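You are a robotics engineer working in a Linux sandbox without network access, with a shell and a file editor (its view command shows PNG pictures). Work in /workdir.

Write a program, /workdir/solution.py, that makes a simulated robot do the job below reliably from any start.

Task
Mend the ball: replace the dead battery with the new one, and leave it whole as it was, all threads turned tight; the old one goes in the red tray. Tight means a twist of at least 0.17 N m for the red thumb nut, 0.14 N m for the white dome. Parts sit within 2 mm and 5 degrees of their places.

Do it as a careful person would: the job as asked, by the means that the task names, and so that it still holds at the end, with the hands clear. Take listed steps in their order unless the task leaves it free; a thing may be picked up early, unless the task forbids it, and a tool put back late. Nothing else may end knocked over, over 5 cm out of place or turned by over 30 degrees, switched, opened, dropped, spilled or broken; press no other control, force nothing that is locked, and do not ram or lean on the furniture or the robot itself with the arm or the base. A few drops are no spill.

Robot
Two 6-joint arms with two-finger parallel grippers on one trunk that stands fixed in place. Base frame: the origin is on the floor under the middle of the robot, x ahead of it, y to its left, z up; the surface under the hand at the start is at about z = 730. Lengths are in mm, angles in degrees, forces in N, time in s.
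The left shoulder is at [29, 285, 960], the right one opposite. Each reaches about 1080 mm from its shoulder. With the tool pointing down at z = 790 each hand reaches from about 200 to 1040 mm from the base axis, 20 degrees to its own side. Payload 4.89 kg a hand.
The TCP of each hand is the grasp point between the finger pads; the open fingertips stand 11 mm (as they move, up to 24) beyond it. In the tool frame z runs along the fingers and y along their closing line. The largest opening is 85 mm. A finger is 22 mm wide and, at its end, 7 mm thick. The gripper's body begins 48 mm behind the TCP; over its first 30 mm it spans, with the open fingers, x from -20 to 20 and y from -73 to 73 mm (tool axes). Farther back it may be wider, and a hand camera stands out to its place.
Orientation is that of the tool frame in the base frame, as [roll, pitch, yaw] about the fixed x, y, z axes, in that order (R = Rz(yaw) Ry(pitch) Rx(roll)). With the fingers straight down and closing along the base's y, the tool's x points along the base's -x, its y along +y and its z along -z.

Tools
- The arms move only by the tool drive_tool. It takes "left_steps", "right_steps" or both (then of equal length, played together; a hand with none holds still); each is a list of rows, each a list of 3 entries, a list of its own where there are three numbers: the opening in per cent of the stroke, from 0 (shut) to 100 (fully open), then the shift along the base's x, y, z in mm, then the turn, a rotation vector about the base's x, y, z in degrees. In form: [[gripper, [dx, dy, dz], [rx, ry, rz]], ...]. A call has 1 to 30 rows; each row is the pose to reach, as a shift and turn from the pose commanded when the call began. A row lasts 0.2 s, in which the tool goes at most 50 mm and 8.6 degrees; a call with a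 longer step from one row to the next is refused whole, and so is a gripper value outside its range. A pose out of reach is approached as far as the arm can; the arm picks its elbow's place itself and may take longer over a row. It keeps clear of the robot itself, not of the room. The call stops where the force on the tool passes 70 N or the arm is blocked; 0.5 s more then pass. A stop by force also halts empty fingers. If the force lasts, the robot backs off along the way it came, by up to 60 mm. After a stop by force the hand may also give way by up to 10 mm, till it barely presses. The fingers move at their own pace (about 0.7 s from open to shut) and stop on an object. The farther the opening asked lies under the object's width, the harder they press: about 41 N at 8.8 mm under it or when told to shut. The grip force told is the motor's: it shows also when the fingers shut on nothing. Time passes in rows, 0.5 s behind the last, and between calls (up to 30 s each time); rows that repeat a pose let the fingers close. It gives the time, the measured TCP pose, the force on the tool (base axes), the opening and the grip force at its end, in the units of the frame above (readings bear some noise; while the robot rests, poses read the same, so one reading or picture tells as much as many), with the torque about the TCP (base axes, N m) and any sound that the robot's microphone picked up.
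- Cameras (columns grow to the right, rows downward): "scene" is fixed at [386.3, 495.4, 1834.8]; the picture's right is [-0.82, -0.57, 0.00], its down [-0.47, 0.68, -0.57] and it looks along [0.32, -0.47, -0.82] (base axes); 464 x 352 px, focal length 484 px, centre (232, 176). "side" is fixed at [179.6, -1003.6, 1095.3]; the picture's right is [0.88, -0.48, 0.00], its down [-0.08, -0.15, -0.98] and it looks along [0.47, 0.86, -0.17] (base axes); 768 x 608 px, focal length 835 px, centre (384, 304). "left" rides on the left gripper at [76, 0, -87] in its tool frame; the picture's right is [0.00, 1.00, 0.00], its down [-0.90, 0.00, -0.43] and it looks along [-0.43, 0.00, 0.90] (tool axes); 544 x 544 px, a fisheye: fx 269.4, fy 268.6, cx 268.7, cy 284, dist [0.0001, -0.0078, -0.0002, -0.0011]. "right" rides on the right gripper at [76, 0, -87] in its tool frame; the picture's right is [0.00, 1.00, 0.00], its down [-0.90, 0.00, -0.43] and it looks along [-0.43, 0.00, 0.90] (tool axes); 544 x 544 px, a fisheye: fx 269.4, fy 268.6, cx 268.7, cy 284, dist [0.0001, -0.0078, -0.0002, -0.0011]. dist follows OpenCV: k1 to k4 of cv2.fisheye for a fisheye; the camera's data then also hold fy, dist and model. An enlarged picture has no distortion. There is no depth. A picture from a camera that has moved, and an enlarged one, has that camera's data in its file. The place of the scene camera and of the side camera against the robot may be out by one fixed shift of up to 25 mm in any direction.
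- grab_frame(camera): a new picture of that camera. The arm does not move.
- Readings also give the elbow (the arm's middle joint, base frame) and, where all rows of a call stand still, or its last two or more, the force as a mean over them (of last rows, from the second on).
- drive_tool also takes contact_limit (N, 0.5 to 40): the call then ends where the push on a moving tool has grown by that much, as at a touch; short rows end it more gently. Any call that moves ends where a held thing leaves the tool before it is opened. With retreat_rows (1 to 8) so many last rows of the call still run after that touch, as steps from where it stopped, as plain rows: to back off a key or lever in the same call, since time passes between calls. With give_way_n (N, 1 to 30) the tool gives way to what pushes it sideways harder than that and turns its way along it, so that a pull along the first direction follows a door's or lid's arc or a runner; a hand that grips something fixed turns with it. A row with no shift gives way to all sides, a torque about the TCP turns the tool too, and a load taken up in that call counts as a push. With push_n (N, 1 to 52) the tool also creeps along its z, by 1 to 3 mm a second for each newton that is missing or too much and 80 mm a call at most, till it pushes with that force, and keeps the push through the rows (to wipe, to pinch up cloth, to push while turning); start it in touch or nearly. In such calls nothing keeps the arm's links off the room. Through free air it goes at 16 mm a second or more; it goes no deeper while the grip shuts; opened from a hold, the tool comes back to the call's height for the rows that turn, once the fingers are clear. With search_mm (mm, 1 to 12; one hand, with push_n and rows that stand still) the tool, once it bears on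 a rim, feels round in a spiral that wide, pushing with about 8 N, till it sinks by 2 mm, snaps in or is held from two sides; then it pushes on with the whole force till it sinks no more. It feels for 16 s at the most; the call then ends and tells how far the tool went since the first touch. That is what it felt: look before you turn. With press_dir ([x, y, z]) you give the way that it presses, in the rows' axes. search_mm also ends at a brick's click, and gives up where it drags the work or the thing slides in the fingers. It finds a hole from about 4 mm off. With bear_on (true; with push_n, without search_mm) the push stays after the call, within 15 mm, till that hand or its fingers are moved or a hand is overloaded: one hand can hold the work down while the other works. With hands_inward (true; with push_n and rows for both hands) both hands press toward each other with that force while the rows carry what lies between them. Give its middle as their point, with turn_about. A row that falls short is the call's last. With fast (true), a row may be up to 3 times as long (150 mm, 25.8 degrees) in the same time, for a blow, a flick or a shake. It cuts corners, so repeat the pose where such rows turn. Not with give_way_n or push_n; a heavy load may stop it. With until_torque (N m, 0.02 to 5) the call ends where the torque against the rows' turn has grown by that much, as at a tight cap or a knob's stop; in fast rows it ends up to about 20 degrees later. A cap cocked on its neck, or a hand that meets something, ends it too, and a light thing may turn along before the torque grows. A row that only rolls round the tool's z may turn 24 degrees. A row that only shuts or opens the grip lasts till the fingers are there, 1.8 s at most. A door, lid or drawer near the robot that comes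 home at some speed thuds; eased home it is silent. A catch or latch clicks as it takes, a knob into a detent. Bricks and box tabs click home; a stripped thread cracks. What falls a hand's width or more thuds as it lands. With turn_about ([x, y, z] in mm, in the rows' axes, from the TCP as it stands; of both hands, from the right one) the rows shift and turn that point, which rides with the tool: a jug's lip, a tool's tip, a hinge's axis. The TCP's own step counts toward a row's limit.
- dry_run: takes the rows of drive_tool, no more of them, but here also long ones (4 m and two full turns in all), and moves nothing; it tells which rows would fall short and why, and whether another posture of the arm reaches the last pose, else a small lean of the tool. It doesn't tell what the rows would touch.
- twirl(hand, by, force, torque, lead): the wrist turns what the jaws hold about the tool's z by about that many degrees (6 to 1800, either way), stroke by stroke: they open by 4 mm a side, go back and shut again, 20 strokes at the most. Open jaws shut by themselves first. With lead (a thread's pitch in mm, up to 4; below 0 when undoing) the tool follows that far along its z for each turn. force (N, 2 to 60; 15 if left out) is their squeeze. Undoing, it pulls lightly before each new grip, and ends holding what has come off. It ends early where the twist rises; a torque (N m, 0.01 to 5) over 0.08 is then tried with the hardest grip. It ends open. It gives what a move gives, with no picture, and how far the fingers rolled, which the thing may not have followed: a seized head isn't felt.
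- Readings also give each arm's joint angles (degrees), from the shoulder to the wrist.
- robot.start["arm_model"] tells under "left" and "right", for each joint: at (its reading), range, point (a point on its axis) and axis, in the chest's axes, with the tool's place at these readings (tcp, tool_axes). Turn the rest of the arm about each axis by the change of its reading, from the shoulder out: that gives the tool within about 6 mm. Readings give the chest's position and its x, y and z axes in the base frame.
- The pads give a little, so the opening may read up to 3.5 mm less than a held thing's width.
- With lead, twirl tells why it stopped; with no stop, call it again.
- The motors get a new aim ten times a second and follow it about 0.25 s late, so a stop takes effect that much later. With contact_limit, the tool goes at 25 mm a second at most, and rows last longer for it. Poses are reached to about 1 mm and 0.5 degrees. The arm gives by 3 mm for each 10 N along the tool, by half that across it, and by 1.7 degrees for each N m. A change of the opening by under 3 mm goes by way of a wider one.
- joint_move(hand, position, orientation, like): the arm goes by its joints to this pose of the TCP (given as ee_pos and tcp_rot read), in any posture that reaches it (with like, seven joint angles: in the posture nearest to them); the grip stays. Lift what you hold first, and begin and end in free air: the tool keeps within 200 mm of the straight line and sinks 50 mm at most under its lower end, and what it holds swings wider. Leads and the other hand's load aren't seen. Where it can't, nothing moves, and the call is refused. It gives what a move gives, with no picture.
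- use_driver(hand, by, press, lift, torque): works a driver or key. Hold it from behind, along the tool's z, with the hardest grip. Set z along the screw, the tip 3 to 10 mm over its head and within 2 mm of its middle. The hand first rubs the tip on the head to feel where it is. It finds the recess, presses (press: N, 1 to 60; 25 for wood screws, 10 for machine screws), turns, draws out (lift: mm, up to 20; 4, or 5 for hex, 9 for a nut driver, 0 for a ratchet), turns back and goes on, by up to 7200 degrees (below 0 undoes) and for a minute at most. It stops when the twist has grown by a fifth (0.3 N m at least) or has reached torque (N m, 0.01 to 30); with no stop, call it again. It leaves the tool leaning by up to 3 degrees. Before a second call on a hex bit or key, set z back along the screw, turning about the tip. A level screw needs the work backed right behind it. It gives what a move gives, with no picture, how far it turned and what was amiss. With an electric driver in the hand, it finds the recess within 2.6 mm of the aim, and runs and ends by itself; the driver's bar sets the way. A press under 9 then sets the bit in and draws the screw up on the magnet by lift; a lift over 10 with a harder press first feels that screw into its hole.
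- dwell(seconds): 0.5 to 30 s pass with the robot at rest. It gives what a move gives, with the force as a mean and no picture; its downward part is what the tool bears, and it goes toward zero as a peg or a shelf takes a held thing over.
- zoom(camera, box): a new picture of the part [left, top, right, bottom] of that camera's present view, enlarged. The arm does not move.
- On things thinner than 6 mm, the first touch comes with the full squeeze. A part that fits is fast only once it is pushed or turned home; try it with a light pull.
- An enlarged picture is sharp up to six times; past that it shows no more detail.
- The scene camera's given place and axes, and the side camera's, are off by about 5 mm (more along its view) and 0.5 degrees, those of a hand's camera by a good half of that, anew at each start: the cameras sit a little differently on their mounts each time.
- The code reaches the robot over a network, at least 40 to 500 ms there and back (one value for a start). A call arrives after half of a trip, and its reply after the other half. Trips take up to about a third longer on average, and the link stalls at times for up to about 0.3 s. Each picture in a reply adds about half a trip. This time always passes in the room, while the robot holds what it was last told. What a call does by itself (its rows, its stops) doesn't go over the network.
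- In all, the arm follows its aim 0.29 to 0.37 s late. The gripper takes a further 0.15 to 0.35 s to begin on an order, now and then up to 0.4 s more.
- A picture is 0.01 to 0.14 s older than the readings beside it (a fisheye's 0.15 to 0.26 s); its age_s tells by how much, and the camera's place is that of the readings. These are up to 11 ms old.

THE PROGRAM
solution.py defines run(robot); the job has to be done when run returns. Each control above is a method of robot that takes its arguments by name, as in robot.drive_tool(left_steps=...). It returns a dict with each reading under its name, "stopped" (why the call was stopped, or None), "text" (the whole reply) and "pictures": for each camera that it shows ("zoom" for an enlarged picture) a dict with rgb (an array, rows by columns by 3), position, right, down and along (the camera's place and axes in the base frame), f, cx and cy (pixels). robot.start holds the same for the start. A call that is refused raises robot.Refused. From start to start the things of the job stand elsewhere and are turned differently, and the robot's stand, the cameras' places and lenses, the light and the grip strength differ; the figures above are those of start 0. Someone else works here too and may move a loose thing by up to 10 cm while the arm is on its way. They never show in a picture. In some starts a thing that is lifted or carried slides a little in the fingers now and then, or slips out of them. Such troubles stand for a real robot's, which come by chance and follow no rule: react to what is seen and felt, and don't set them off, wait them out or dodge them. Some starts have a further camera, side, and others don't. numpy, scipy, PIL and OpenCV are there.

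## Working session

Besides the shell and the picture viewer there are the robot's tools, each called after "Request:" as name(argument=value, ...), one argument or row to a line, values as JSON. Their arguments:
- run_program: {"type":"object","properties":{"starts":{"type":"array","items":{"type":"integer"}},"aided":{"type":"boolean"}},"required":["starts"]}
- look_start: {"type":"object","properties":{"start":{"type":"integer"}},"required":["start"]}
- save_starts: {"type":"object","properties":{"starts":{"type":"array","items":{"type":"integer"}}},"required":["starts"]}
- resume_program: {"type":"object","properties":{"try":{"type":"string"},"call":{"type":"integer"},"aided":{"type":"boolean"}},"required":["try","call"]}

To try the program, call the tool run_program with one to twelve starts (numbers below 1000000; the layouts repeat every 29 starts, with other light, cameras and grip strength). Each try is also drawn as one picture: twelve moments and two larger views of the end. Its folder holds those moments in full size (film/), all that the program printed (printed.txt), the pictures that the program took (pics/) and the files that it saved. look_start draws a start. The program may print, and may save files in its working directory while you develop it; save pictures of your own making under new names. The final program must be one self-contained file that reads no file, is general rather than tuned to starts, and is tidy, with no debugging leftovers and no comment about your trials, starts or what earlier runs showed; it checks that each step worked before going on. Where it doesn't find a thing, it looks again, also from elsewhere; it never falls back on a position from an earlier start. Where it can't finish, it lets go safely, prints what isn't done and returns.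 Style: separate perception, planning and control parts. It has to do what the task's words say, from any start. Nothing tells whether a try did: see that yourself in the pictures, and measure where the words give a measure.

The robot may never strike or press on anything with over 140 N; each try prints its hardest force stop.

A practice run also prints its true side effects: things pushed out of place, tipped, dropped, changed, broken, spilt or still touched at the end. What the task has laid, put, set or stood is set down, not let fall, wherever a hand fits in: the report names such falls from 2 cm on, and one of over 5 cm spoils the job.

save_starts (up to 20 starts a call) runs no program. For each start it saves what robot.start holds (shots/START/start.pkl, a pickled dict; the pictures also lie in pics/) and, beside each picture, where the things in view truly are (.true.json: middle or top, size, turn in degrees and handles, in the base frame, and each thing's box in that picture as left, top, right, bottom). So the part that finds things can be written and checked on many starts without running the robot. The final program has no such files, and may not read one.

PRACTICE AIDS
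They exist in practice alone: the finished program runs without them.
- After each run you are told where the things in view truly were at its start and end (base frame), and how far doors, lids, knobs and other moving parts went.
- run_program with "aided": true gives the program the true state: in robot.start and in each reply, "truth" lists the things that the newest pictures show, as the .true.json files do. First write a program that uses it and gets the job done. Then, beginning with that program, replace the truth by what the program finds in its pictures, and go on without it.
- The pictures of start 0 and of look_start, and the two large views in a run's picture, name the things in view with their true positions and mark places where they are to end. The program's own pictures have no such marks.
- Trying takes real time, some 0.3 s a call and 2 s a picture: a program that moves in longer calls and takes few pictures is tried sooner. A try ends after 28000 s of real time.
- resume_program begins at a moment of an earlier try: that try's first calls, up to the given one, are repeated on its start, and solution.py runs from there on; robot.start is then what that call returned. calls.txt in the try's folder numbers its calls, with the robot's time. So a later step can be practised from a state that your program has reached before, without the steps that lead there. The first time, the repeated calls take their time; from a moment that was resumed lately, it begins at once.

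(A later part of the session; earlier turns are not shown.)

View /tmp/v/scene0.png

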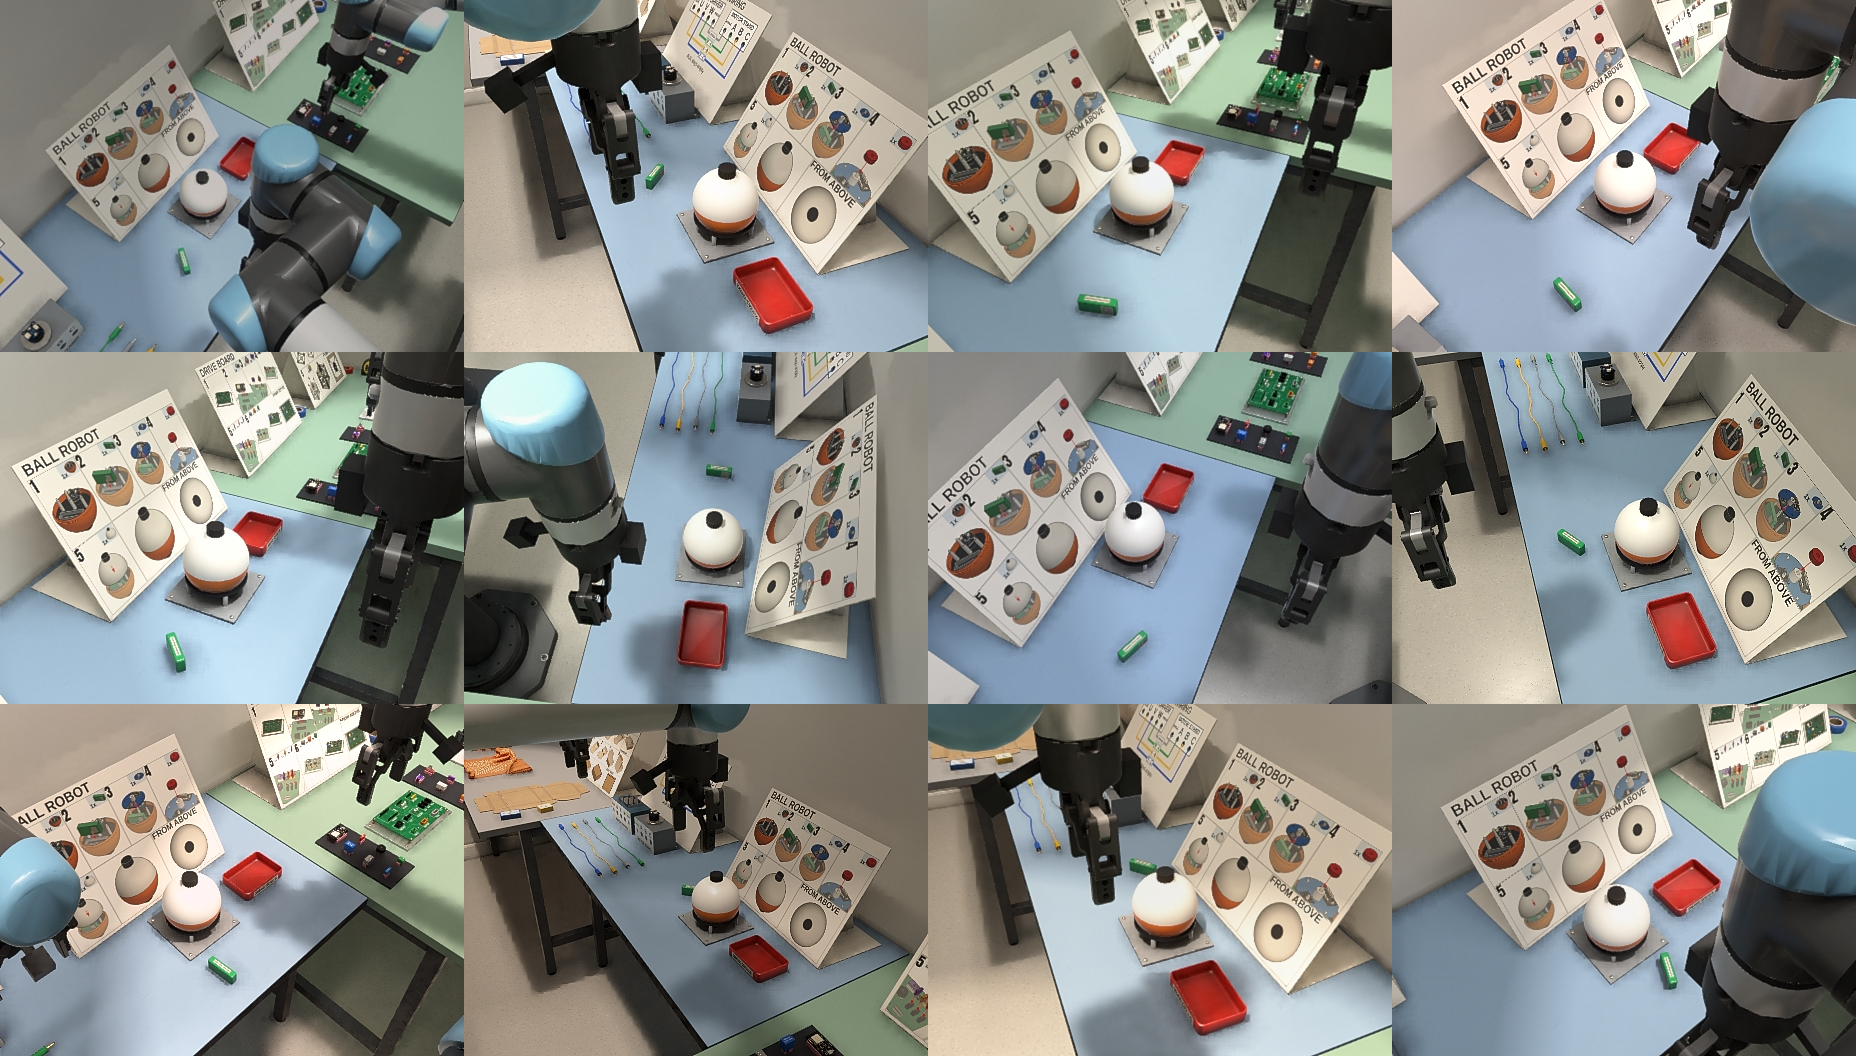

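View /tmp/v/scene1.png

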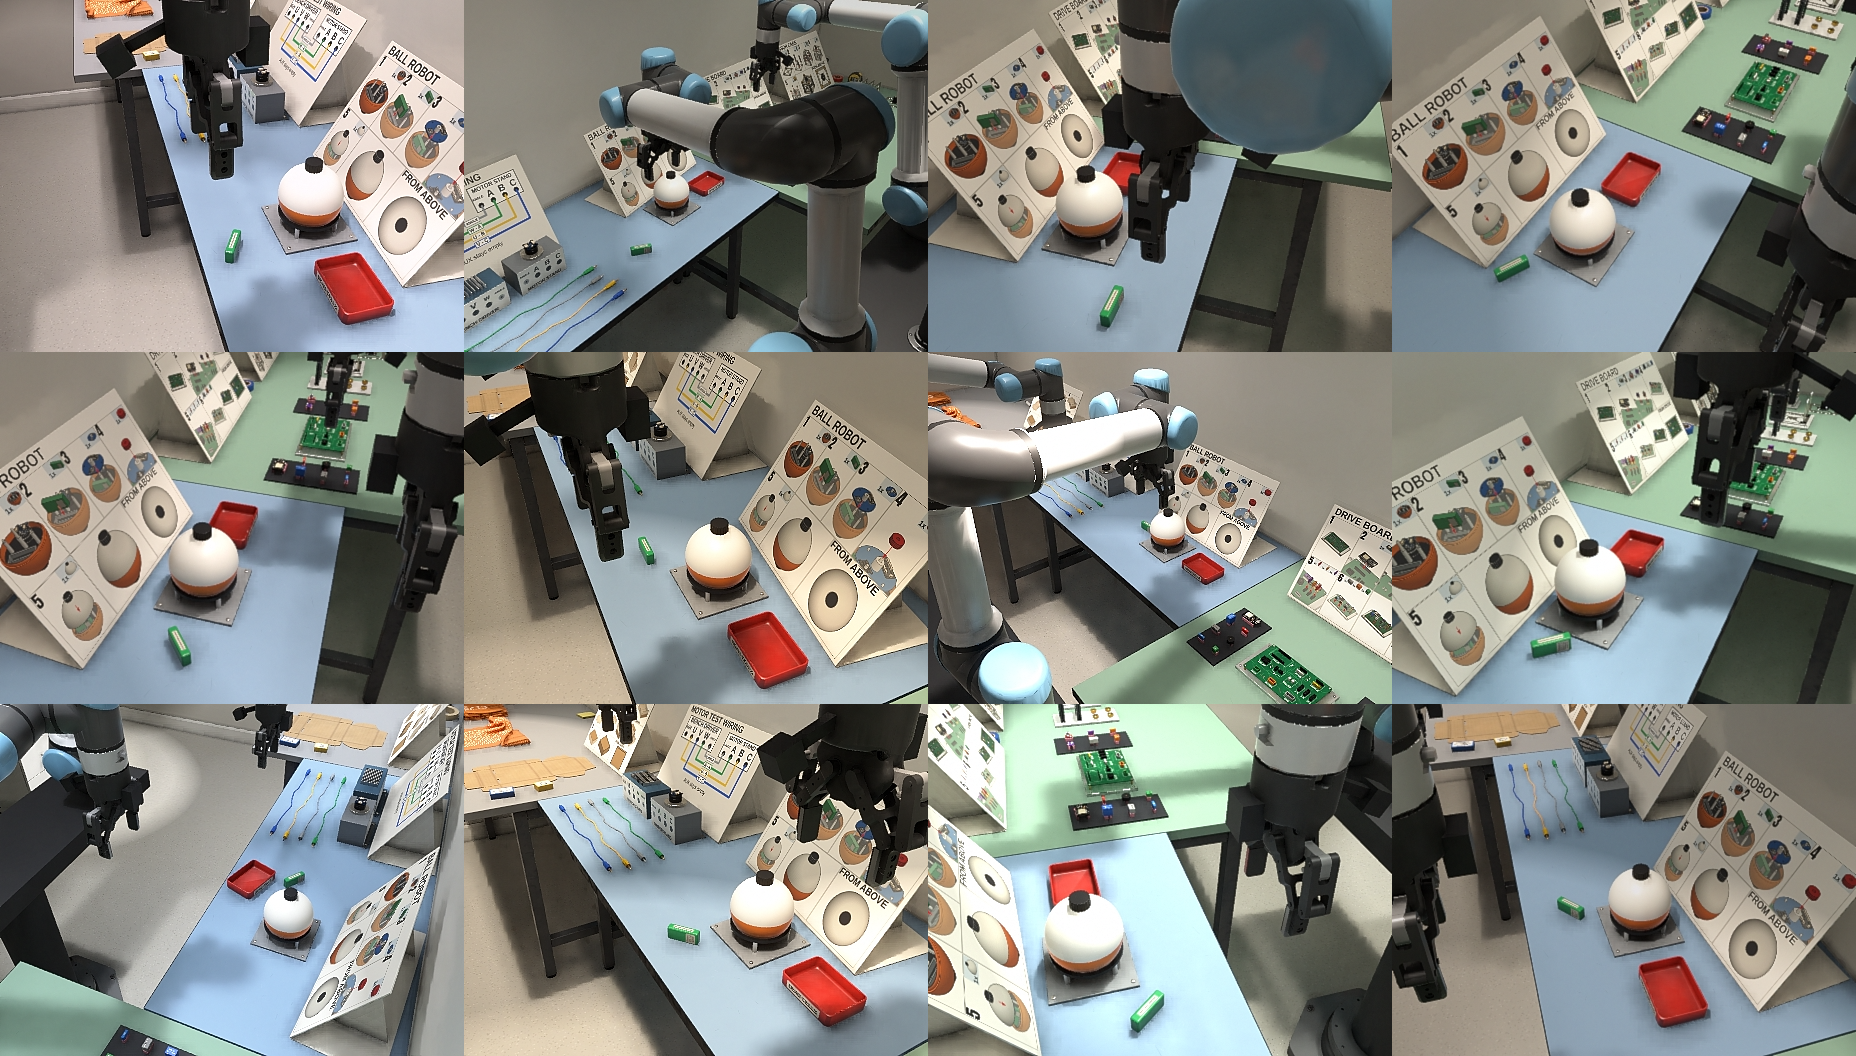

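```bash
cd /workdir; cat > solution.py <<'E'
import numpy as np
from scipy.spatial.transform import Rotation as Rot
from PIL import Image
def run(robot):
    s=robot.start
    print({k:v for k,v in s.items() if k not in('pictures','arm_model','text')})
    print([m for m in dir(robot) if not m.startswith('_')])
    r=robot.zoom(camera='side',box=[440,200,700,430])
    print(r.keys(), r['text'])
    r=robot.zoom(camera='side',box=[370,295,510,435])
    r=robot.zoom(camera='side',box=[325,345,390,410])
    # right hand in front of the board
    p=np.array(s['right_ee_pos'])
    tgt=np.array([760,-60,1000.])
    d=tgt-p
    rows=[[100,list(d*k/8),[0,-20*k/8,0]] for k in range(1,9)]
    r=robot.drive_tool(right_steps=rows)
    print(r.keys(), r['text'], r['pictures'].keys())
    r=robot.grab_frame(camera='right')
    print(r.keys(), r['text'], r['pictures'].keys())
    rows=[[100,[-60*k/4,0,0],[0,-25*k/4,0]] for k in range(1,5)]
    r=robot.drive_tool(right_steps=rows)
    print(r['text'])
    r=robot.zoom(camera='right',box=[150,100,450,400])
    print(r['text'], {k:v for k,v in r['pictures']['zoom'].items() if k!='rgb'}, r['pictures']['zoom']['rgb'].shape)
E
```

```text
(no output)
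```

Request:
run_program(
  starts=[0],
  aided=true,
)

```text
start 0: the program ran to its end; ended at 8 s after 7 calls; force stops 0; side effects: none; picture: runs/003_start0/film.png
truly, at the start (base frame, mm): new battery middle [765.0, 148.0, 744.0], turned 143.0 degrees; white dome middle [821.0, -10.0, 836.0], turned -90.0 degrees; ball scrap top [821.0, -190.0, 734.0], turned -90.0 degrees; blue blade fuse middle [610.0, -418.0, 749.0], turned 0.0 degrees; grey terminal plug middle [662.0, -418.0, 748.0], turned -90.0 degrees; plug-in relay middle [718.0, -418.0, 752.0], turned 0.0 degrees; round buzzer middle [664.0, -472.0, 749.0], turned -90.0 degrees; green terminal plug middle [608.0, -472.0, 748.0], turned -90.0 degrees; kitting plate middle [691.0, -445.0, 738.0], turned -90.0 degrees; red blade fuse middle [718.0, -472.0, 749.0], turned 0.0 degrees; radio controller middle [773.0, -445.0, 747.0], turned -90.0 degrees; red tray middle [821.0, -190.0, 744.0], turned -90.0 degrees; ball robot middle [821.0, -10.0, 790.0], turned -90.0 degrees; blue plug middle [651.0, 369.0, 736.0], turned 90.0 degrees; yellow plug middle [696.0, 359.0, 736.0], turned 90.0 degrees
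truly, at the end (base frame, mm): new battery middle [765.0, 148.0, 744.0], turned 143.0 degrees; white dome middle [821.0, -10.0, 836.0], turned -90.0 degrees; ball scrap top [821.0, -190.0, 734.0], turned -90.0 degrees; ball robot middle [821.0, -10.0, 790.0], turned -90.0 degrees; red tray middle [821.0, -190.0, 744.0], turned -90.0 degrees; ball robot leaflet middle [1026.0, -14.0, 863.0], turned -91.0 degrees; blue plug middle [651.0, 369.0, 736.0], turned 90.0 degrees; plug-in relay middle [718.0, -418.0, 752.0], turned 0.0 degrees; yellow plug middle [696.0, 359.0, 736.0], turned 90.0 degrees; grey terminal plug middle [662.0, -418.0, 748.0], turned -90.0 degrees; blue blade fuse middle [610.0, -418.0, 749.0], turned 0.0 degrees
, 742.0]}]}
['Refused', 'start']
dict_keys(['stopped', 'text', '2.64 times; it has an f, cx and cy of its own', 'truth', 'pictures']) 2.64 times; it has an f, cx and cy of its own
dict_keys(['stopped', 'text', 't', 'left_ee_pos', 'left_tcp_rot', 'left_ft_force', 'left_moment', 'left_gripper_width', 'left_grip_force', 'left_joint angles', 'left_elbow', 'right_ee_pos', 'right_tcp_rot', 'right_ft_force', 'right_moment', 'right_gripper_width', 'right_grip_force', 'right_joint angles', 'right_elbow', "right joints allow a turn about the tool's z of", 'chest position', 'chest axes', 'truth', 'pictures']) t: 4.4
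left_ee_pos: [532.3, 175.6, 1095.0]
left_tcp_rot: [-180.0, 0.0, 180.0]
left_ft_force: [0.0, 0.0, 0.2]
left_moment: [-0.05, 0.02, 0.0]
left_gripper_width: 85.2
left_grip_force: 0.0
left_joint angles: [12.8, 3.5, 0.0, 93.5, 96.9, 90.0, 12.8]
left_elbow: [82.2, 409.7, 1383.5]
right_ee_pos: [760.4, -59.8, 999.3]
right_tcp_rot: [-179.8, 19.9, 180.0]
right_ft_force: [0.5, -0.9, -0.1]
right_moment: [-0.04, 0.03, -0.01]
right_gripper_width: 85.0
right_grip_force: 0.0
right_joint angles: [19.5, 33.5, 0.0, 74.2, 126.5, 96.6, 18.3]
right_elbow: [278.0, -334.0, 1314.8]
right joints allow a turn about the tool's z of: [150.0, -190.0]
chest position: [0.2, 0.2, 960.1]
chest axes: [[1.0, 0.0001, -0.0001], [-0.0001, 1.0, -0.0001], [0.0001, 0.0001, 1.0]] dict_keys([])
dict_keys(['stopped', 'text', 'taken', 'truth', 'pictures']) taken dict_keys(['right'])
t: 6.9
left_ee_pos: [532.2, 175.2, 1095.1]
left_tcp_rot: [-180.0, 0.0, 180.0]
left_ft_force: [-0.4, 0.3, 0.2]
left_moment: [0.0, -0.03, -0.02]
left_gripper_width: 85.2
left_grip_force: 0.1
left_joint angles: [12.8, 3.5, 0.0, 93.5, 96.9, 90.0, 12.8]
left_elbow: [82.8, 406.3, 1384.4]
right_ee_pos: [700.2, -60.0, 1000.3]
right_tcp_rot: [179.9, 45.0, 179.8]
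right_ft_force: [0.2, -0.2, -0.2]
right_moment: [0.02, -0.02, 0.01]
right_gripper_width: 85.0
right_grip_force: 0.2
right_joint angles: [24.4, 26.4, 0.0, 100.6, 169.3, 107.1, 18.0]
right_elbow: [229.9, -333.3, 1342.3]
right joints allow a turn about the tool's z of: [150.0, -190.0]
chest position: [0.1, 0.0, 960.1]
chest axes: [[1.0, 0.0, 0.0], [0.0, 1.0, 0.0], [0.0, 0.0, 1.0]]
1.27 times; it has an f, cx and cy of its own {'position': array([ 584.9,  -59.5, 1007.6]), 'right': array([ 1.e-03,  1.e+00, -4.e-04]), 'down': array([3.344e-01, 1.000e-04, 9.425e-01]), 'along': array([ 0.9425, -0.001 , -0.3344]), 'f': 341.0, 'cx': 196.6, 'cy': 353.2, 'age_s': 0.235} (544, 544, 3)
```

```bash
cd /workdir; ls runs/003_start0 runs/003_start0/*/; cat runs/003_start0/calls.txt; ls pics
```

```text
runs/003_start0:
calls.txt
film
film.png
pics
printed.txt
solution.py

runs/003_start0/film/:
00_0s.png
01_0s.png
02_0s.png
03_7s.png
04_7s.png
05_7s.png
06_7s.png
07_7s.png
08_7s.png
09_8s.png
10_8s.png
11_8s.png

runs/003_start0/pics/:
000_left.json
000_left.png
000_right.json
000_right.png
000_scene.json
000_scene.png
000_side.json
000_side.png
001_zoom.json
001_zoom.png
002_zoom.json
002_zoom.png
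003_zoom.json
003_zoom.png
005_right.json
005_right.png
008_zoom.json
008_zoom.png
1 0.2 s zoom
2 0.8 s zoom
3 1.4 s zoom
4 4.4 s drive_tool
5 4.9 s grab_frame
6 6.9 s drive_tool
7 7.4 s zoom
```

View /workdir/runs/003_start0/pics/001_zoom.png

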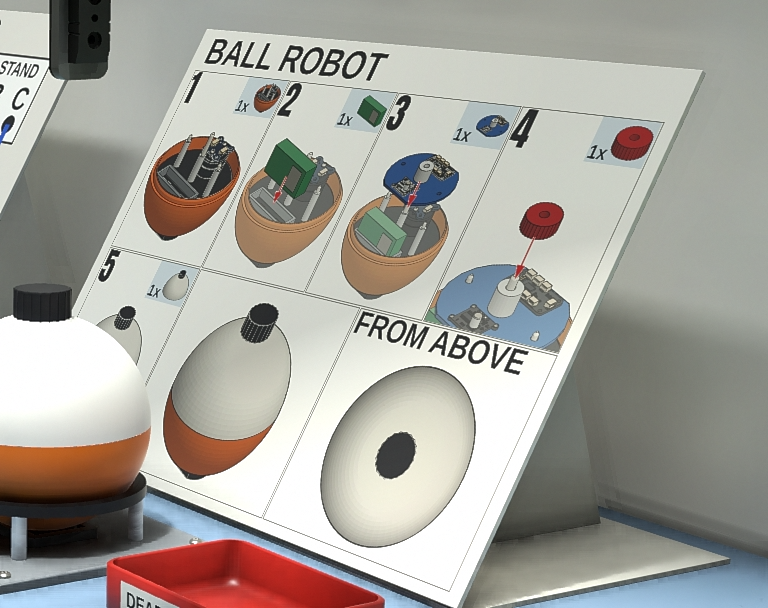

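View /workdir/runs/003_start0/pics/002_zoom.png

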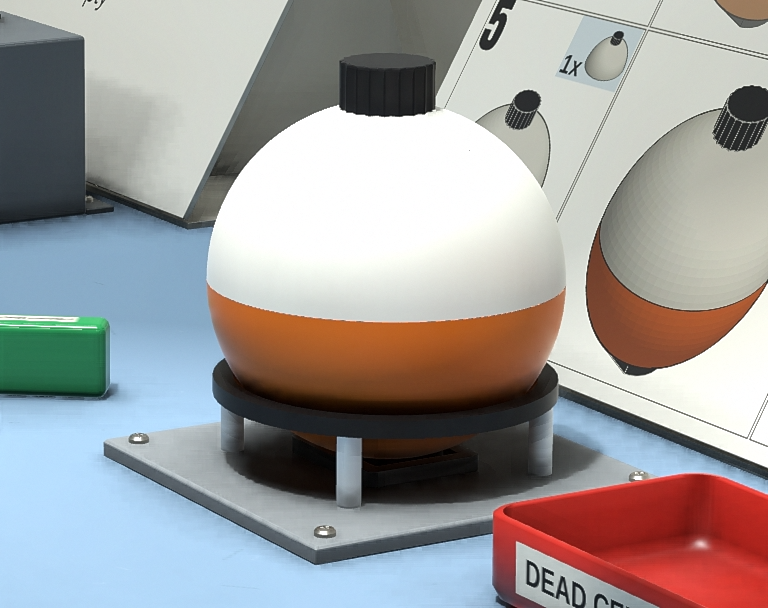

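View /workdir/runs/003_start0/pics/003_zoom.png

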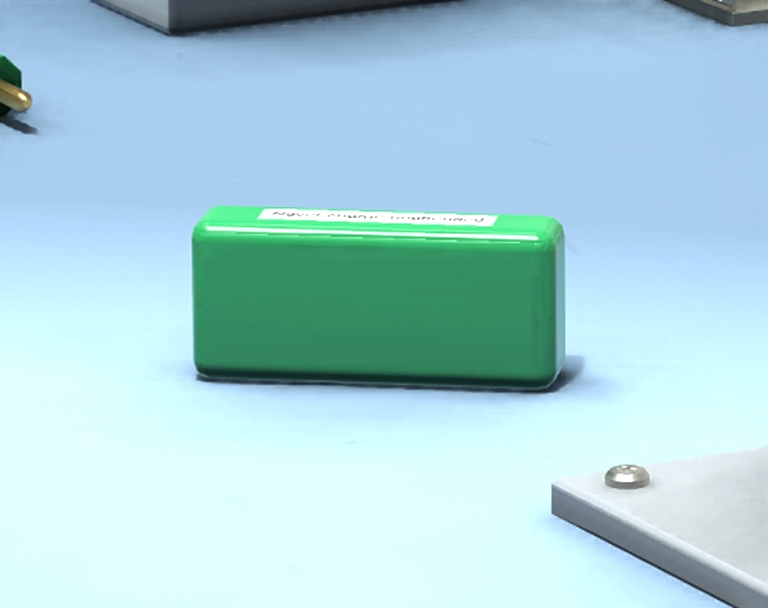

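View /workdir/runs/003_start0/pics/008_zoom.png

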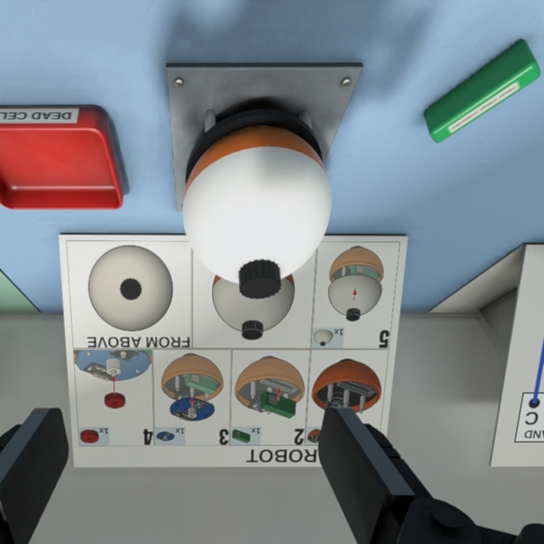

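```bash
cd /workdir; cat > solution.py <<'E'
import numpy as np
from PIL import Image
def proj(cam,P):
    d=np.asarray(P,float)-cam['position']
    x,y,z=d@cam['right'],d@cam['down'],d@cam['along']
    r=np.hypot(x,y); th=np.arctan2(r,z); k=cam['dist']
    td=th*(1+k[0]*th**2+k[1]*th**4+k[2]*th**6+k[3]*th**8)
    return cam['cx']+cam['f']*td*x/r, cam['cy']+cam['fy']*td*y/r
def run(robot):
    rows=[[100,[100*k/4,50*k/4,0],[0,-10*k/4,0]] for k in range(1,5)]
    r=robot.drive_tool(right_steps=rows)
    cam=robot.grab_frame(camera='right')['pictures']['right']
    ims=[]
    for P in [(1000,98,900),(1000,22,900),(1000,-52,900),(1000,-125,900),(940,85,790)]:
        u,v=proj(cam,P)
        r=robot.zoom(camera='right',box=[int(u-45),int(v-45),int(u+45),int(v+45)])
        ims.append(r['pictures']['zoom']['rgb'][::-1,::-1])
    ims.append(cam['rgb'][::-1,::-1])
    Image.fromarray(np.vstack([np.hstack(ims[:3]),np.hstack(ims[3:])])).save('board.png')
E
```

```text
(no output)
```

Request:
resume_program(
  try="003_start0",
  call=6,
)

```text
start 0: the program ran to its end; ended at 13 s after 7 calls; force stops 0; side effects: none; picture: runs/004_start0/film.png
truly, at the start (base frame, mm): new battery middle [765.0, 148.0, 744.0], turned 143.0 degrees; white dome middle [821.0, -10.0, 836.0], turned -90.0 degrees; ball scrap top [821.0, -190.0, 734.0], turned -90.0 degrees; blue blade fuse middle [610.0, -418.0, 749.0], turned 0.0 degrees; grey terminal plug middle [662.0, -418.0, 748.0], turned -90.0 degrees; plug-in relay middle [718.0, -418.0, 752.0], turned 0.0 degrees; round buzzer middle [664.0, -472.0, 749.0], turned -90.0 degrees; green terminal plug middle [608.0, -472.0, 748.0], turned -90.0 degrees; kitting plate middle [691.0, -445.0, 738.0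], turned -90.0 degrees; red blade fuse middle [718.0, -472.0, 749.0], turned 0.0 degrees; radio controller middle [773.0, -445.0, 747.0], turned -90.0 degrees; red tray middle [821.0, -190.0, 744.0], turned -90.0 degrees; ball robot middle [821.0, -10.0, 790.0], turned -90.0 degrees; blue plug middle [651.0, 369.0, 736.0], turned 90.0 degrees; yellow plug middle [696.0, 359.0, 736.0], turned 90.0 degrees
truly, at the end (base frame, mm): new battery middle [765.0, 148.0, 744.0], turned 143.0 degrees; white dome middle [821.0, -10.0, 836.0], turned -90.0 degrees; ball scrap top [821.0, -190.0, 734.0], turned -90.0 degrees; ball robot middle [821.0, -10.0, 790.0], turned -90.0 degrees; ball robot leaflet middle [1026.0, -14.0, 863.0], turned -91.0 degrees; red tray middle [821.0, -190.0, 744.0], turned -90.0 degrees; blue plug middle [651.0, 369.0, 736.0], turned 90.0 degrees; yellow plug middle [696.0, 359.0, 736.0], turned 90.0 degrees
```

```bash
cd /workdir; ls runs/004_start0; ls
```

```text
board.png
calls.txt
film
film.png
pics
printed.txt
solution.py
pics
runs
shots
solution.py
start0
```

View /workdir/runs/004_start0/board.png

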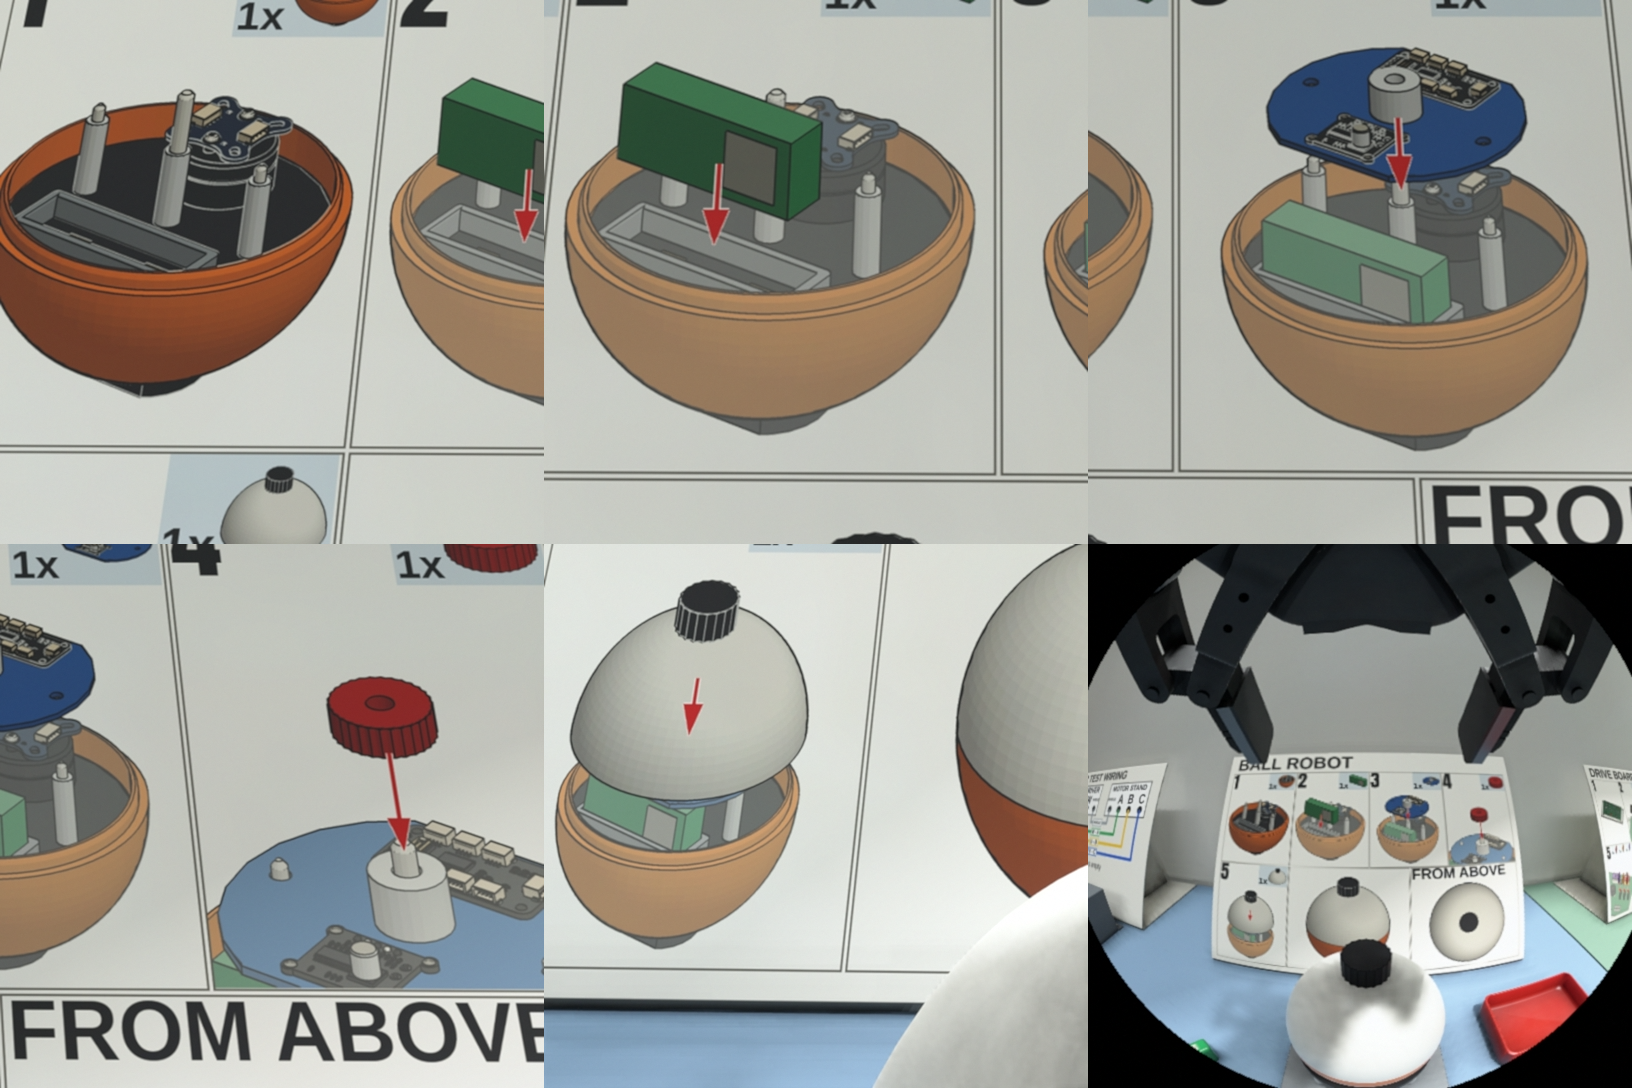

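```bash
mkdir -p /workdir/dev; cd /workdir/dev; cat > xlib.py <<'E'
import numpy as np, cv2, json
from scipy.spatial.transform import Rotation as Rot
from PIL import Image
np.set_printoptions(precision=2,suppress=True,linewidth=200)
DOWN=np.diag([-1.,1,-1])
def down(h,tilt=0): return Rot.from_euler('z',h,degrees=True).as_matrix()@Rot.from_euler('y',tilt,degrees=True).as_matrix()@DOWN
def proj(cam,P):
    d=np.asarray(P,float)-cam['position']
    x,y,z=d@cam['right'],d@cam['down'],d@cam['along']
    if cam.get('model')!='fisheye': return np.array([cam['cx']+cam['f']*x/z,cam['cy']+cam['f']*y/z])
    r=np.hypot(x,y); th=np.arctan2(r,z); k=cam['dist']
    td=th*(1+k[0]*th**2+k[1]*th**4+k[2]*th**6+k[3]*th**8)
    return np.array([cam['cx']+cam['f']*td*x/r, cam['cy']+cam['fy']*td*y/r])
class X:
    def __init__(s,robot):
        s.robot=robot; s.r=robot.start; s.truth={}; s.note(robot.start)
        if 'left_ee_pos' not in s.r: s.r=robot.dwell(seconds=0.5)
        s.g={h:min(100,s.r[h+'_gripper_width']/.85) if s.r[h+'_grip_force']<3 else 0 for h in('left','right')}
        s.cam={}
    def note(s,r):
        for t in r.get('truth',[]) or []:
            if isinstance(t,dict): s.truth[t['name']]=t
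        if 'left_ee_pos' in r: s.r=r
        return r
    def p(s,h): return np.array(s.r[h+'_ee_pos'])
    def R(s,h): return Rot.from_euler('xyz',s.r[h+'_tcp_rot'],degrees=True).as_matrix()
    def show(s,h,tag=''):
        r=s.r
        extra=[l for l in r['text'].split('\n') if not l.startswith(('left_','right_','chest','t:')) and 'joints allow' not in l]
        print(tag,'t',r['t'],h,r[h+'_ee_pos'],r[h+'_tcp_rot'],'F',r[h+'_ft_force'],'M',r[h+'_moment'],'w',r[h+'_gripper_width'],'gf',r[h+'_grip_force'],'j6',r[h+'_joint angles'][-1],'stop',r['stopped'],extra)
    def go(s,h,p=None,R=None,g=None,d=None,v=40,w=8,hold=0,tag=None,**kw):
        if g is not None: s.g[h]=g
        if d is None: d=np.zeros(3) if p is None else np.array(p,float)-s.p(h)
        d=np.array(d,float)
        rv=np.zeros(3) if R is None else Rot.from_matrix(R@s.R(h).T).as_rotvec(degrees=True)
        n=int(max(1,np.ceil(np.linalg.norm(d)/v),np.ceil(np.linalg.norm(rv)/w)))
        n=min(n,30-hold)
        rows=[[float(s.g[h]),list(d*k/n),list(rv*k/n)] for k in range(1,n+1)]
        rows+=[rows[-1]]*hold
        s.note(s.robot.drive_tool(**{h+'_steps':rows},**kw))
        if tag is not None: s.show(h,tag)
        return s.r
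    def call(s,name,h,tag='',**kw):
        s.note(getattr(s.robot,name)(**kw)); s.show(h,tag or name); return s.r
    def pic(s,h):
        r=s.note(s.robot.grab_frame(camera=h)); s.cam[h]=r['pictures'][h]; return s.cam[h]
    def zoom(s,h,P,half,cam=None):
        cam=cam or s.cam.get(h) or s.robot.start['pictures'][h]
        u,v=proj(cam,P); H,W=cam['rgb'].shape[:2]
        b=[max(0,int(u-half)),max(0,int(v-half)),min(W,int(u+half)),min(H,int(v+half))]
        return s.note(s.robot.zoom(camera=h,box=b))['pictures']['zoom']
    def pt(s,*names):
        for n,t in s.truth.items():
            if not names or any(a in n for a in names): print('   T',{k:v for k,v in t.items() if k!='box'})
def sheet(name,ims,cols=3):
    ims=[i['rgb'] if isinstance(i,dict) else i for i in ims]
    ims=[cv2.resize(i,(544,int(544*i.shape[0]/i.shape[1]))) for i in ims]
    ims=[np.pad(i[:544],((0,544-min(544,i.shape[0])),(0,0),(0,0))) for i in ims]
    while len(ims)%cols: ims.append(np.zeros_like(ims[0]))
    Image.fromarray(np.vstack([np.hstack(ims[i:i+cols]) for i in range(0,len(ims),cols)])).save(name)
E
cat > e1.py <<'E'
def run(robot):
    x=X(robot); h='right'; B=np.array([821,-10,0.])
    # fingertip length against opening
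    x.go(h,[690,-130,800],down(0),g=100,tag='over table')
    for g in (100,70,40,20,0):
        x.go(h,[690,-130,765],down(0),g=g,hold=3)
        x.go(h,d=[0,0,-30],v=1.5,contact_limit=4,tag=f'touch {g}')
    x.go(h,[690,-130,930],down(0),g=60)
    x.go(h,B+[0,0,930],down(0),g=60,tag='above')
    ims=[x.pic(h),x.zoom(h,B+[0,0,873],45)]
    x.go(h,B+[0,0,883],down(0),g=60,tag='at knob')
    ims+=[x.pic(h)]
    x.go(h,g=0,hold=3,tag='grip')
    ims+=[x.pic(h)]
    for i in range(3):
        r=x.call('twirl',h,hand=h,by=-360,force=30,lead=-2.0)
        ims+=[x.pic(h)]; x.pt('dome','ball robot')
        if r[h+'_grip_force']>3: break
    sheet('s.png',ims)
E
cat xlib.py e1.py > ../solution.py
```

```text
(no output)
```

Request:
run_program(
  starts=[0],
  aided=true,
)

```text
start 0: the program ran to its end; ended at 100 s after 23 calls; force stops 0; side effects: ball dome is still touched; picture: runs/005_start0/film.png
truly, at the start (base frame, mm): new battery middle [765.0, 148.0, 744.0], turned 143.0 degrees; white dome middle [821.0, -10.0, 836.0], turned -90.0 degrees; ball scrap top [821.0, -190.0, 734.0], turned -90.0 degrees; blue blade fuse middle [610.0, -418.0, 749.0], turned 0.0 degrees; grey terminal plug middle [662.0, -418.0, 748.0], turned -90.0 degrees; plug-in relay middle [718.0, -418.0, 752.0], turned 0.0 degrees; round buzzer middle [664.0, -472.0, 749.0], turned -90.0 degrees; green terminal plug middle [608.0, -472.0, 748.0], turned -90.0 degrees; kitting plate middle [691.0, -445.0, 738.0], turned -90.0 degrees; red blade fuse middle [718.0, -472.0, 749.0], turned 0.0 degrees; radio controller middle [773.0, -445.0, 747.0], turned -90.0 degrees; red tray middle [821.0, -190.0, 744.0], turned -90.0 degrees; ball robot middle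 [821.0, -10.0, 790.0], turned -90.0 degrees; blue plug middle [651.0, 369.0, 736.0], turned 90.0 degrees; yellow plug middle [696.0, 359.0, 736.0], turned 90.0 degrees
truly, at the end (base frame, mm): new battery middle [765.0, 148.0, 744.0], turned 143.0 degrees; white dome middle [821.0, -10.0, 844.0], turned 81.0 degrees; ball scrap top [821.0, -190.0, 734.0], turned -90.0 degrees; ball robot middle [821.0, -10.0, 790.0], turned -89.0 degrees; ball robot leaflet middle [1026.0, -14.0, 863.0], turned -91.0 degrees; red tray middle [821.0, -190.0, 744.0], turned -90.0 degrees; green plug middle [786.0, 363.0, 736.0], turned 90.0 degrees; yellow plug middle [696.0, 359.0, 736.0], turned 90.0 degrees; blue plug middle [651.0, 369.0, 736.0], turned 90.0 degrees; grey plug middle [741.0, 374.0, 736.0], turned -90.0 degrees; plug-in relay middle [718.0, -418.0, 752.0], turned 0.0 degrees
y as much as was asked; the commanded pose now lies on the row's line, as far along as the tool got ["stopped in row 10 (right hand): the force on the tool changed by as much as was asked; the commanded pose now lies on the row's line, as far along as the tool got"]
touch 0 t 29.0 right [691.3, -129.7, 754.1] [179.7, 0.3, -180.0] F [0.7, 0.3, 0.9] M [-0.03, 0.01, -0.01] w 0.1 gf 31.3 j6 13.5 stop stopped in row 11 (right hand): the force on the tool changed by as much as was asked; the commanded pose now lies on the row's line, as far along as the tool got ["stopped in row 11 (right hand): the force on the tool changed by as much as was asked; the commanded pose now lies on the row's line, as far along as the tool got"]
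above t 33.1 right [821.5, -8.5, 931.1] [-179.7, -0.1, -180.0] F [0.2, 0.0, -0.3] M [0.0, 0.0, 0.02] w 51.7 gf 0.1 j6 19.5 stop None []
at knob t 35.8 right [821.1, -10.4, 882.9] [179.5, 0.0, -180.0] F [-0.3, 1.0, -0.3] M [-0.01, -0.01, 0.01] w 51.7 gf 0.1 j6 19.2 stop None []
grip t 38.8 right [821.1, -10.4, 883.0] [179.5, 0.1, -180.0] F [0.1, 1.0, 0.5] M [-0.01, -0.01, -0.02] w 32.0 gf 41.1 j6 19.2 stop None []
twirl t 88.9 right [820.7, -10.5, 886.4] [179.7, 0.2, 179.7] F [1.1, -0.3, 0.4] M [-0.02, -0.02, -0.02] w 47.7 gf 0.1 j6 19.6 stop None ['fingers rolled: -360.0', 'strokes: 5']
   T {'name': 'white dome', 'centre': [821.0, -10.0, 839.0], 'size': [121.0, 121.0, 74.0], 'yaw': -89.0, 'tilt': 0, 'foot_top_z': [802.0, 876.0]}
   T {'name': 'ball robot', 'centre': [821.0, -10.0, 790.0], 'size': [120.0, 120.0, 108.0], 'yaw': -89.0, 'tilt': 0, 'foot_top_z': [736.0, 844.0]}
   T {'name': 'ball robot leaflet', 'centre': [1026.0, -14.0, 863.0], 'size': [420.0, 193.0, 265.0], 'yaw': -91.0, 'tilt': 0, 'foot_top_z': [730.0, 995.0]}
twirl t 99.0 right [821.0, -10.7, 891.4] [-179.7, 0.0, -10.5] F [1.0, -0.6, -0.8] M [-0.01, -0.02, -0.04] w 31.9 gf 40.3 j6 -150.3 stop it has come off its thread and is still held ['fingers rolled: -170.0', 'strokes: 2', 'stopped: it has come off its thread and is still held']
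   T {'name': 'white dome', 'centre': [821.0, -10.0, 844.0], 'size': [121.0, 121.0, 74.0], 'yaw': 81.0, 'tilt': 0, 'foot_top_z': [807.0, 882.0]}
   T {'name': 'ball robot', 'centre': [821.0, -10.0, 790.0], 'size': [120.0, 120.0, 108.0], 'yaw': -89.0, 'tilt': 0, 'foot_top_z': [736.0, 844.0]}
   T {'name': 'ball robot leaflet', 'centre': [1026.0, -14.0, 863.0], 'size': [420.0, 193.0, 265.0], 'yaw': -91.0, 'tilt': 0, 'foot_top_z': [730.0, 995.0]}
```

```bash
cd /workdir; cut -c1-200 runs/005_start0/printed.txt | head -8; cat runs/005_start0/calls.txt
```

```text
over table t 2.3 right [690.4, -130.6, 799.2] [-179.9, -0.1, 180.0] F [0.4, 0.5, -0.1] M [-0.02, -0.02, 0.0] w 85.0 gf 0.1 j6 13.5 stop None []
touch 100 t 9.0 right [689.7, -129.1, 740.9] [-180.0, 0.0, 180.0] F [0.6, 0.4, 1.0] M [0.01, -0.01, 0.03] w 85.0 gf 0.2 j6 13.6 stop stopped in row 19 (right hand): the force on the tool changed by as
touch 70 t 14.7 right [690.0, -130.5, 748.9] [-180.0, 0.0, 180.0] F [0.3, 0.3, 0.8] M [0.0, -0.02, 0.0] w 60.5 gf 0.4 j6 13.5 stop stopped in row 14 (right hand): the force on the tool changed by as m
touch 40 t 19.5 right [689.4, -130.5, 753.0] [-180.0, -0.1, 180.0] F [0.2, 0.1, 1.3] M [-0.01, -0.01, -0.01] w 34.1 gf 0.1 j6 13.5 stop stopped in row 10 (right hand): the force on the tool changed by
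touch 20 t 24.1 right [689.6, -129.6, 754.2] [-180.0, -0.1, 180.0] F [-0.3, 0.3, 0.6] M [0.02, 0.0, -0.02] w 17.3 gf 0.0 j6 13.6 stop stopped in row 10 (right hand): the force on the tool changed by a
touch 0 t 29.0 right [691.3, -129.7, 754.1] [179.7, 0.3, -180.0] F [0.7, 0.3, 0.9] M [-0.03, 0.01, -0.01] w 0.1 gf 31.3 j6 13.5 stop stopped in row 11 (right hand): the force on the tool changed by as
above t 33.1 right [821.5, -8.5, 931.1] [-179.7, -0.1, -180.0] F [0.2, 0.0, -0.3] M [0.0, 0.0, 0.02] w 51.7 gf 0.1 j6 19.5 stop None []
at knob t 35.8 right [821.1, -10.4, 882.9] [179.5, 0.0, -180.0] F [-0.3, 1.0, -0.3] M [-0.01, -0.01, 0.01] w 51.7 gf 0.1 j6 19.2 stop None []
1 2.3 s drive_tool
2 4.2 s drive_tool
3 9.0 s drive_tool
4 10.8 s drive_tool
5 14.7 s drive_tool
6 16.4 s drive_tool
7 19.5 s drive_tool
8 21.3 s drive_tool
9 24.1 s drive_tool
10 25.9 s drive_tool
11 29.0 s drive_tool
12 31.0 s drive_tool
13 33.1 s drive_tool
14 33.6 s grab_frame
15 34.1 s zoom
16 35.8 s drive_tool
17 36.2 s grab_frame
18 38.8 s drive_tool
19 39.2 s grab_frame
20 88.9 s twirl
21 89.4 s grab_frame
22 99.0 s twirl
23 99.4 s grab_frame
```

View /workdir/runs/005_start0/s.png

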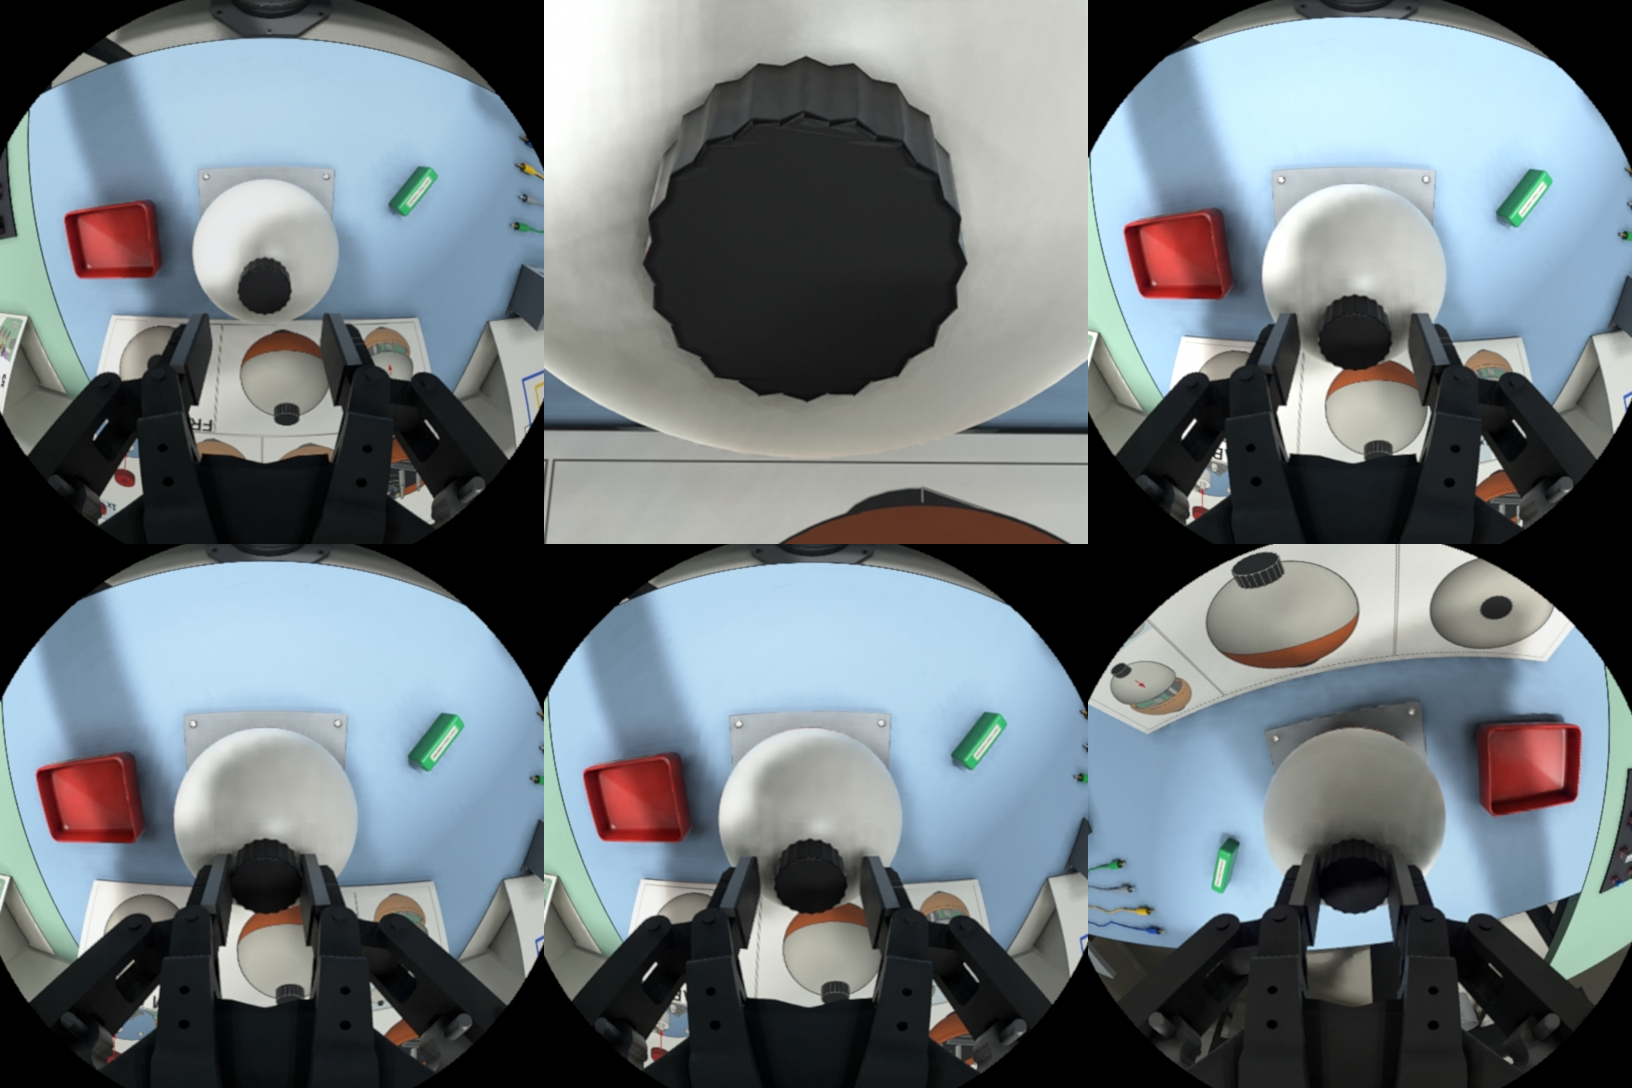

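```bash
cd /workdir/dev; cat > e2.py <<'E'
def run(robot):
    x=X(robot); h='right'; B=np.array([821,-10,0.])
    x.go(h,d=[0,0,15],v=3,tag='lift')
    x.go(h,d=[0,0,60],v=15,hold=2,tag='lift')
    x.pic(h); x.pt()
    x.go(h,[680,-150,965],down(90),tag='over')
    x.go(h,[680,-150,825],down(0),tag='over')
    x.go(h,d=[0,0,-20],v=1.5,contact_limit=4,tag='set')
    x.go(h,g=60,hold=2)
    x.go(h,d=[0,0,120])
    x.go(h,B+[0,0,900],down(0),g=100,tag='above')
    ims=[x.pic(h),x.zoom(h,B+[0,0,820],90),x.zoom(h,B+[0,0,840],45)]
    x.pt()
    x.go(h,B+[50,0,900],down(0),g=100,tag='above')
    x.pic(h); ims+=[x.zoom(h,B+[0,0,820],90)]
    ims+=[x.zoom('side',B+[0,0,810],60,cam=x.pic('side'))]
    x.go(h,B+[-60,0,860],down(0,-30),g=100,tag='above')
    x.pic(h); ims+=[x.zoom(h,B+[0,0,820],100)]
    sheet('s.png',ims)
E
cat xlib.py e2.py > ../solution.py
```

```text
(no output)
```

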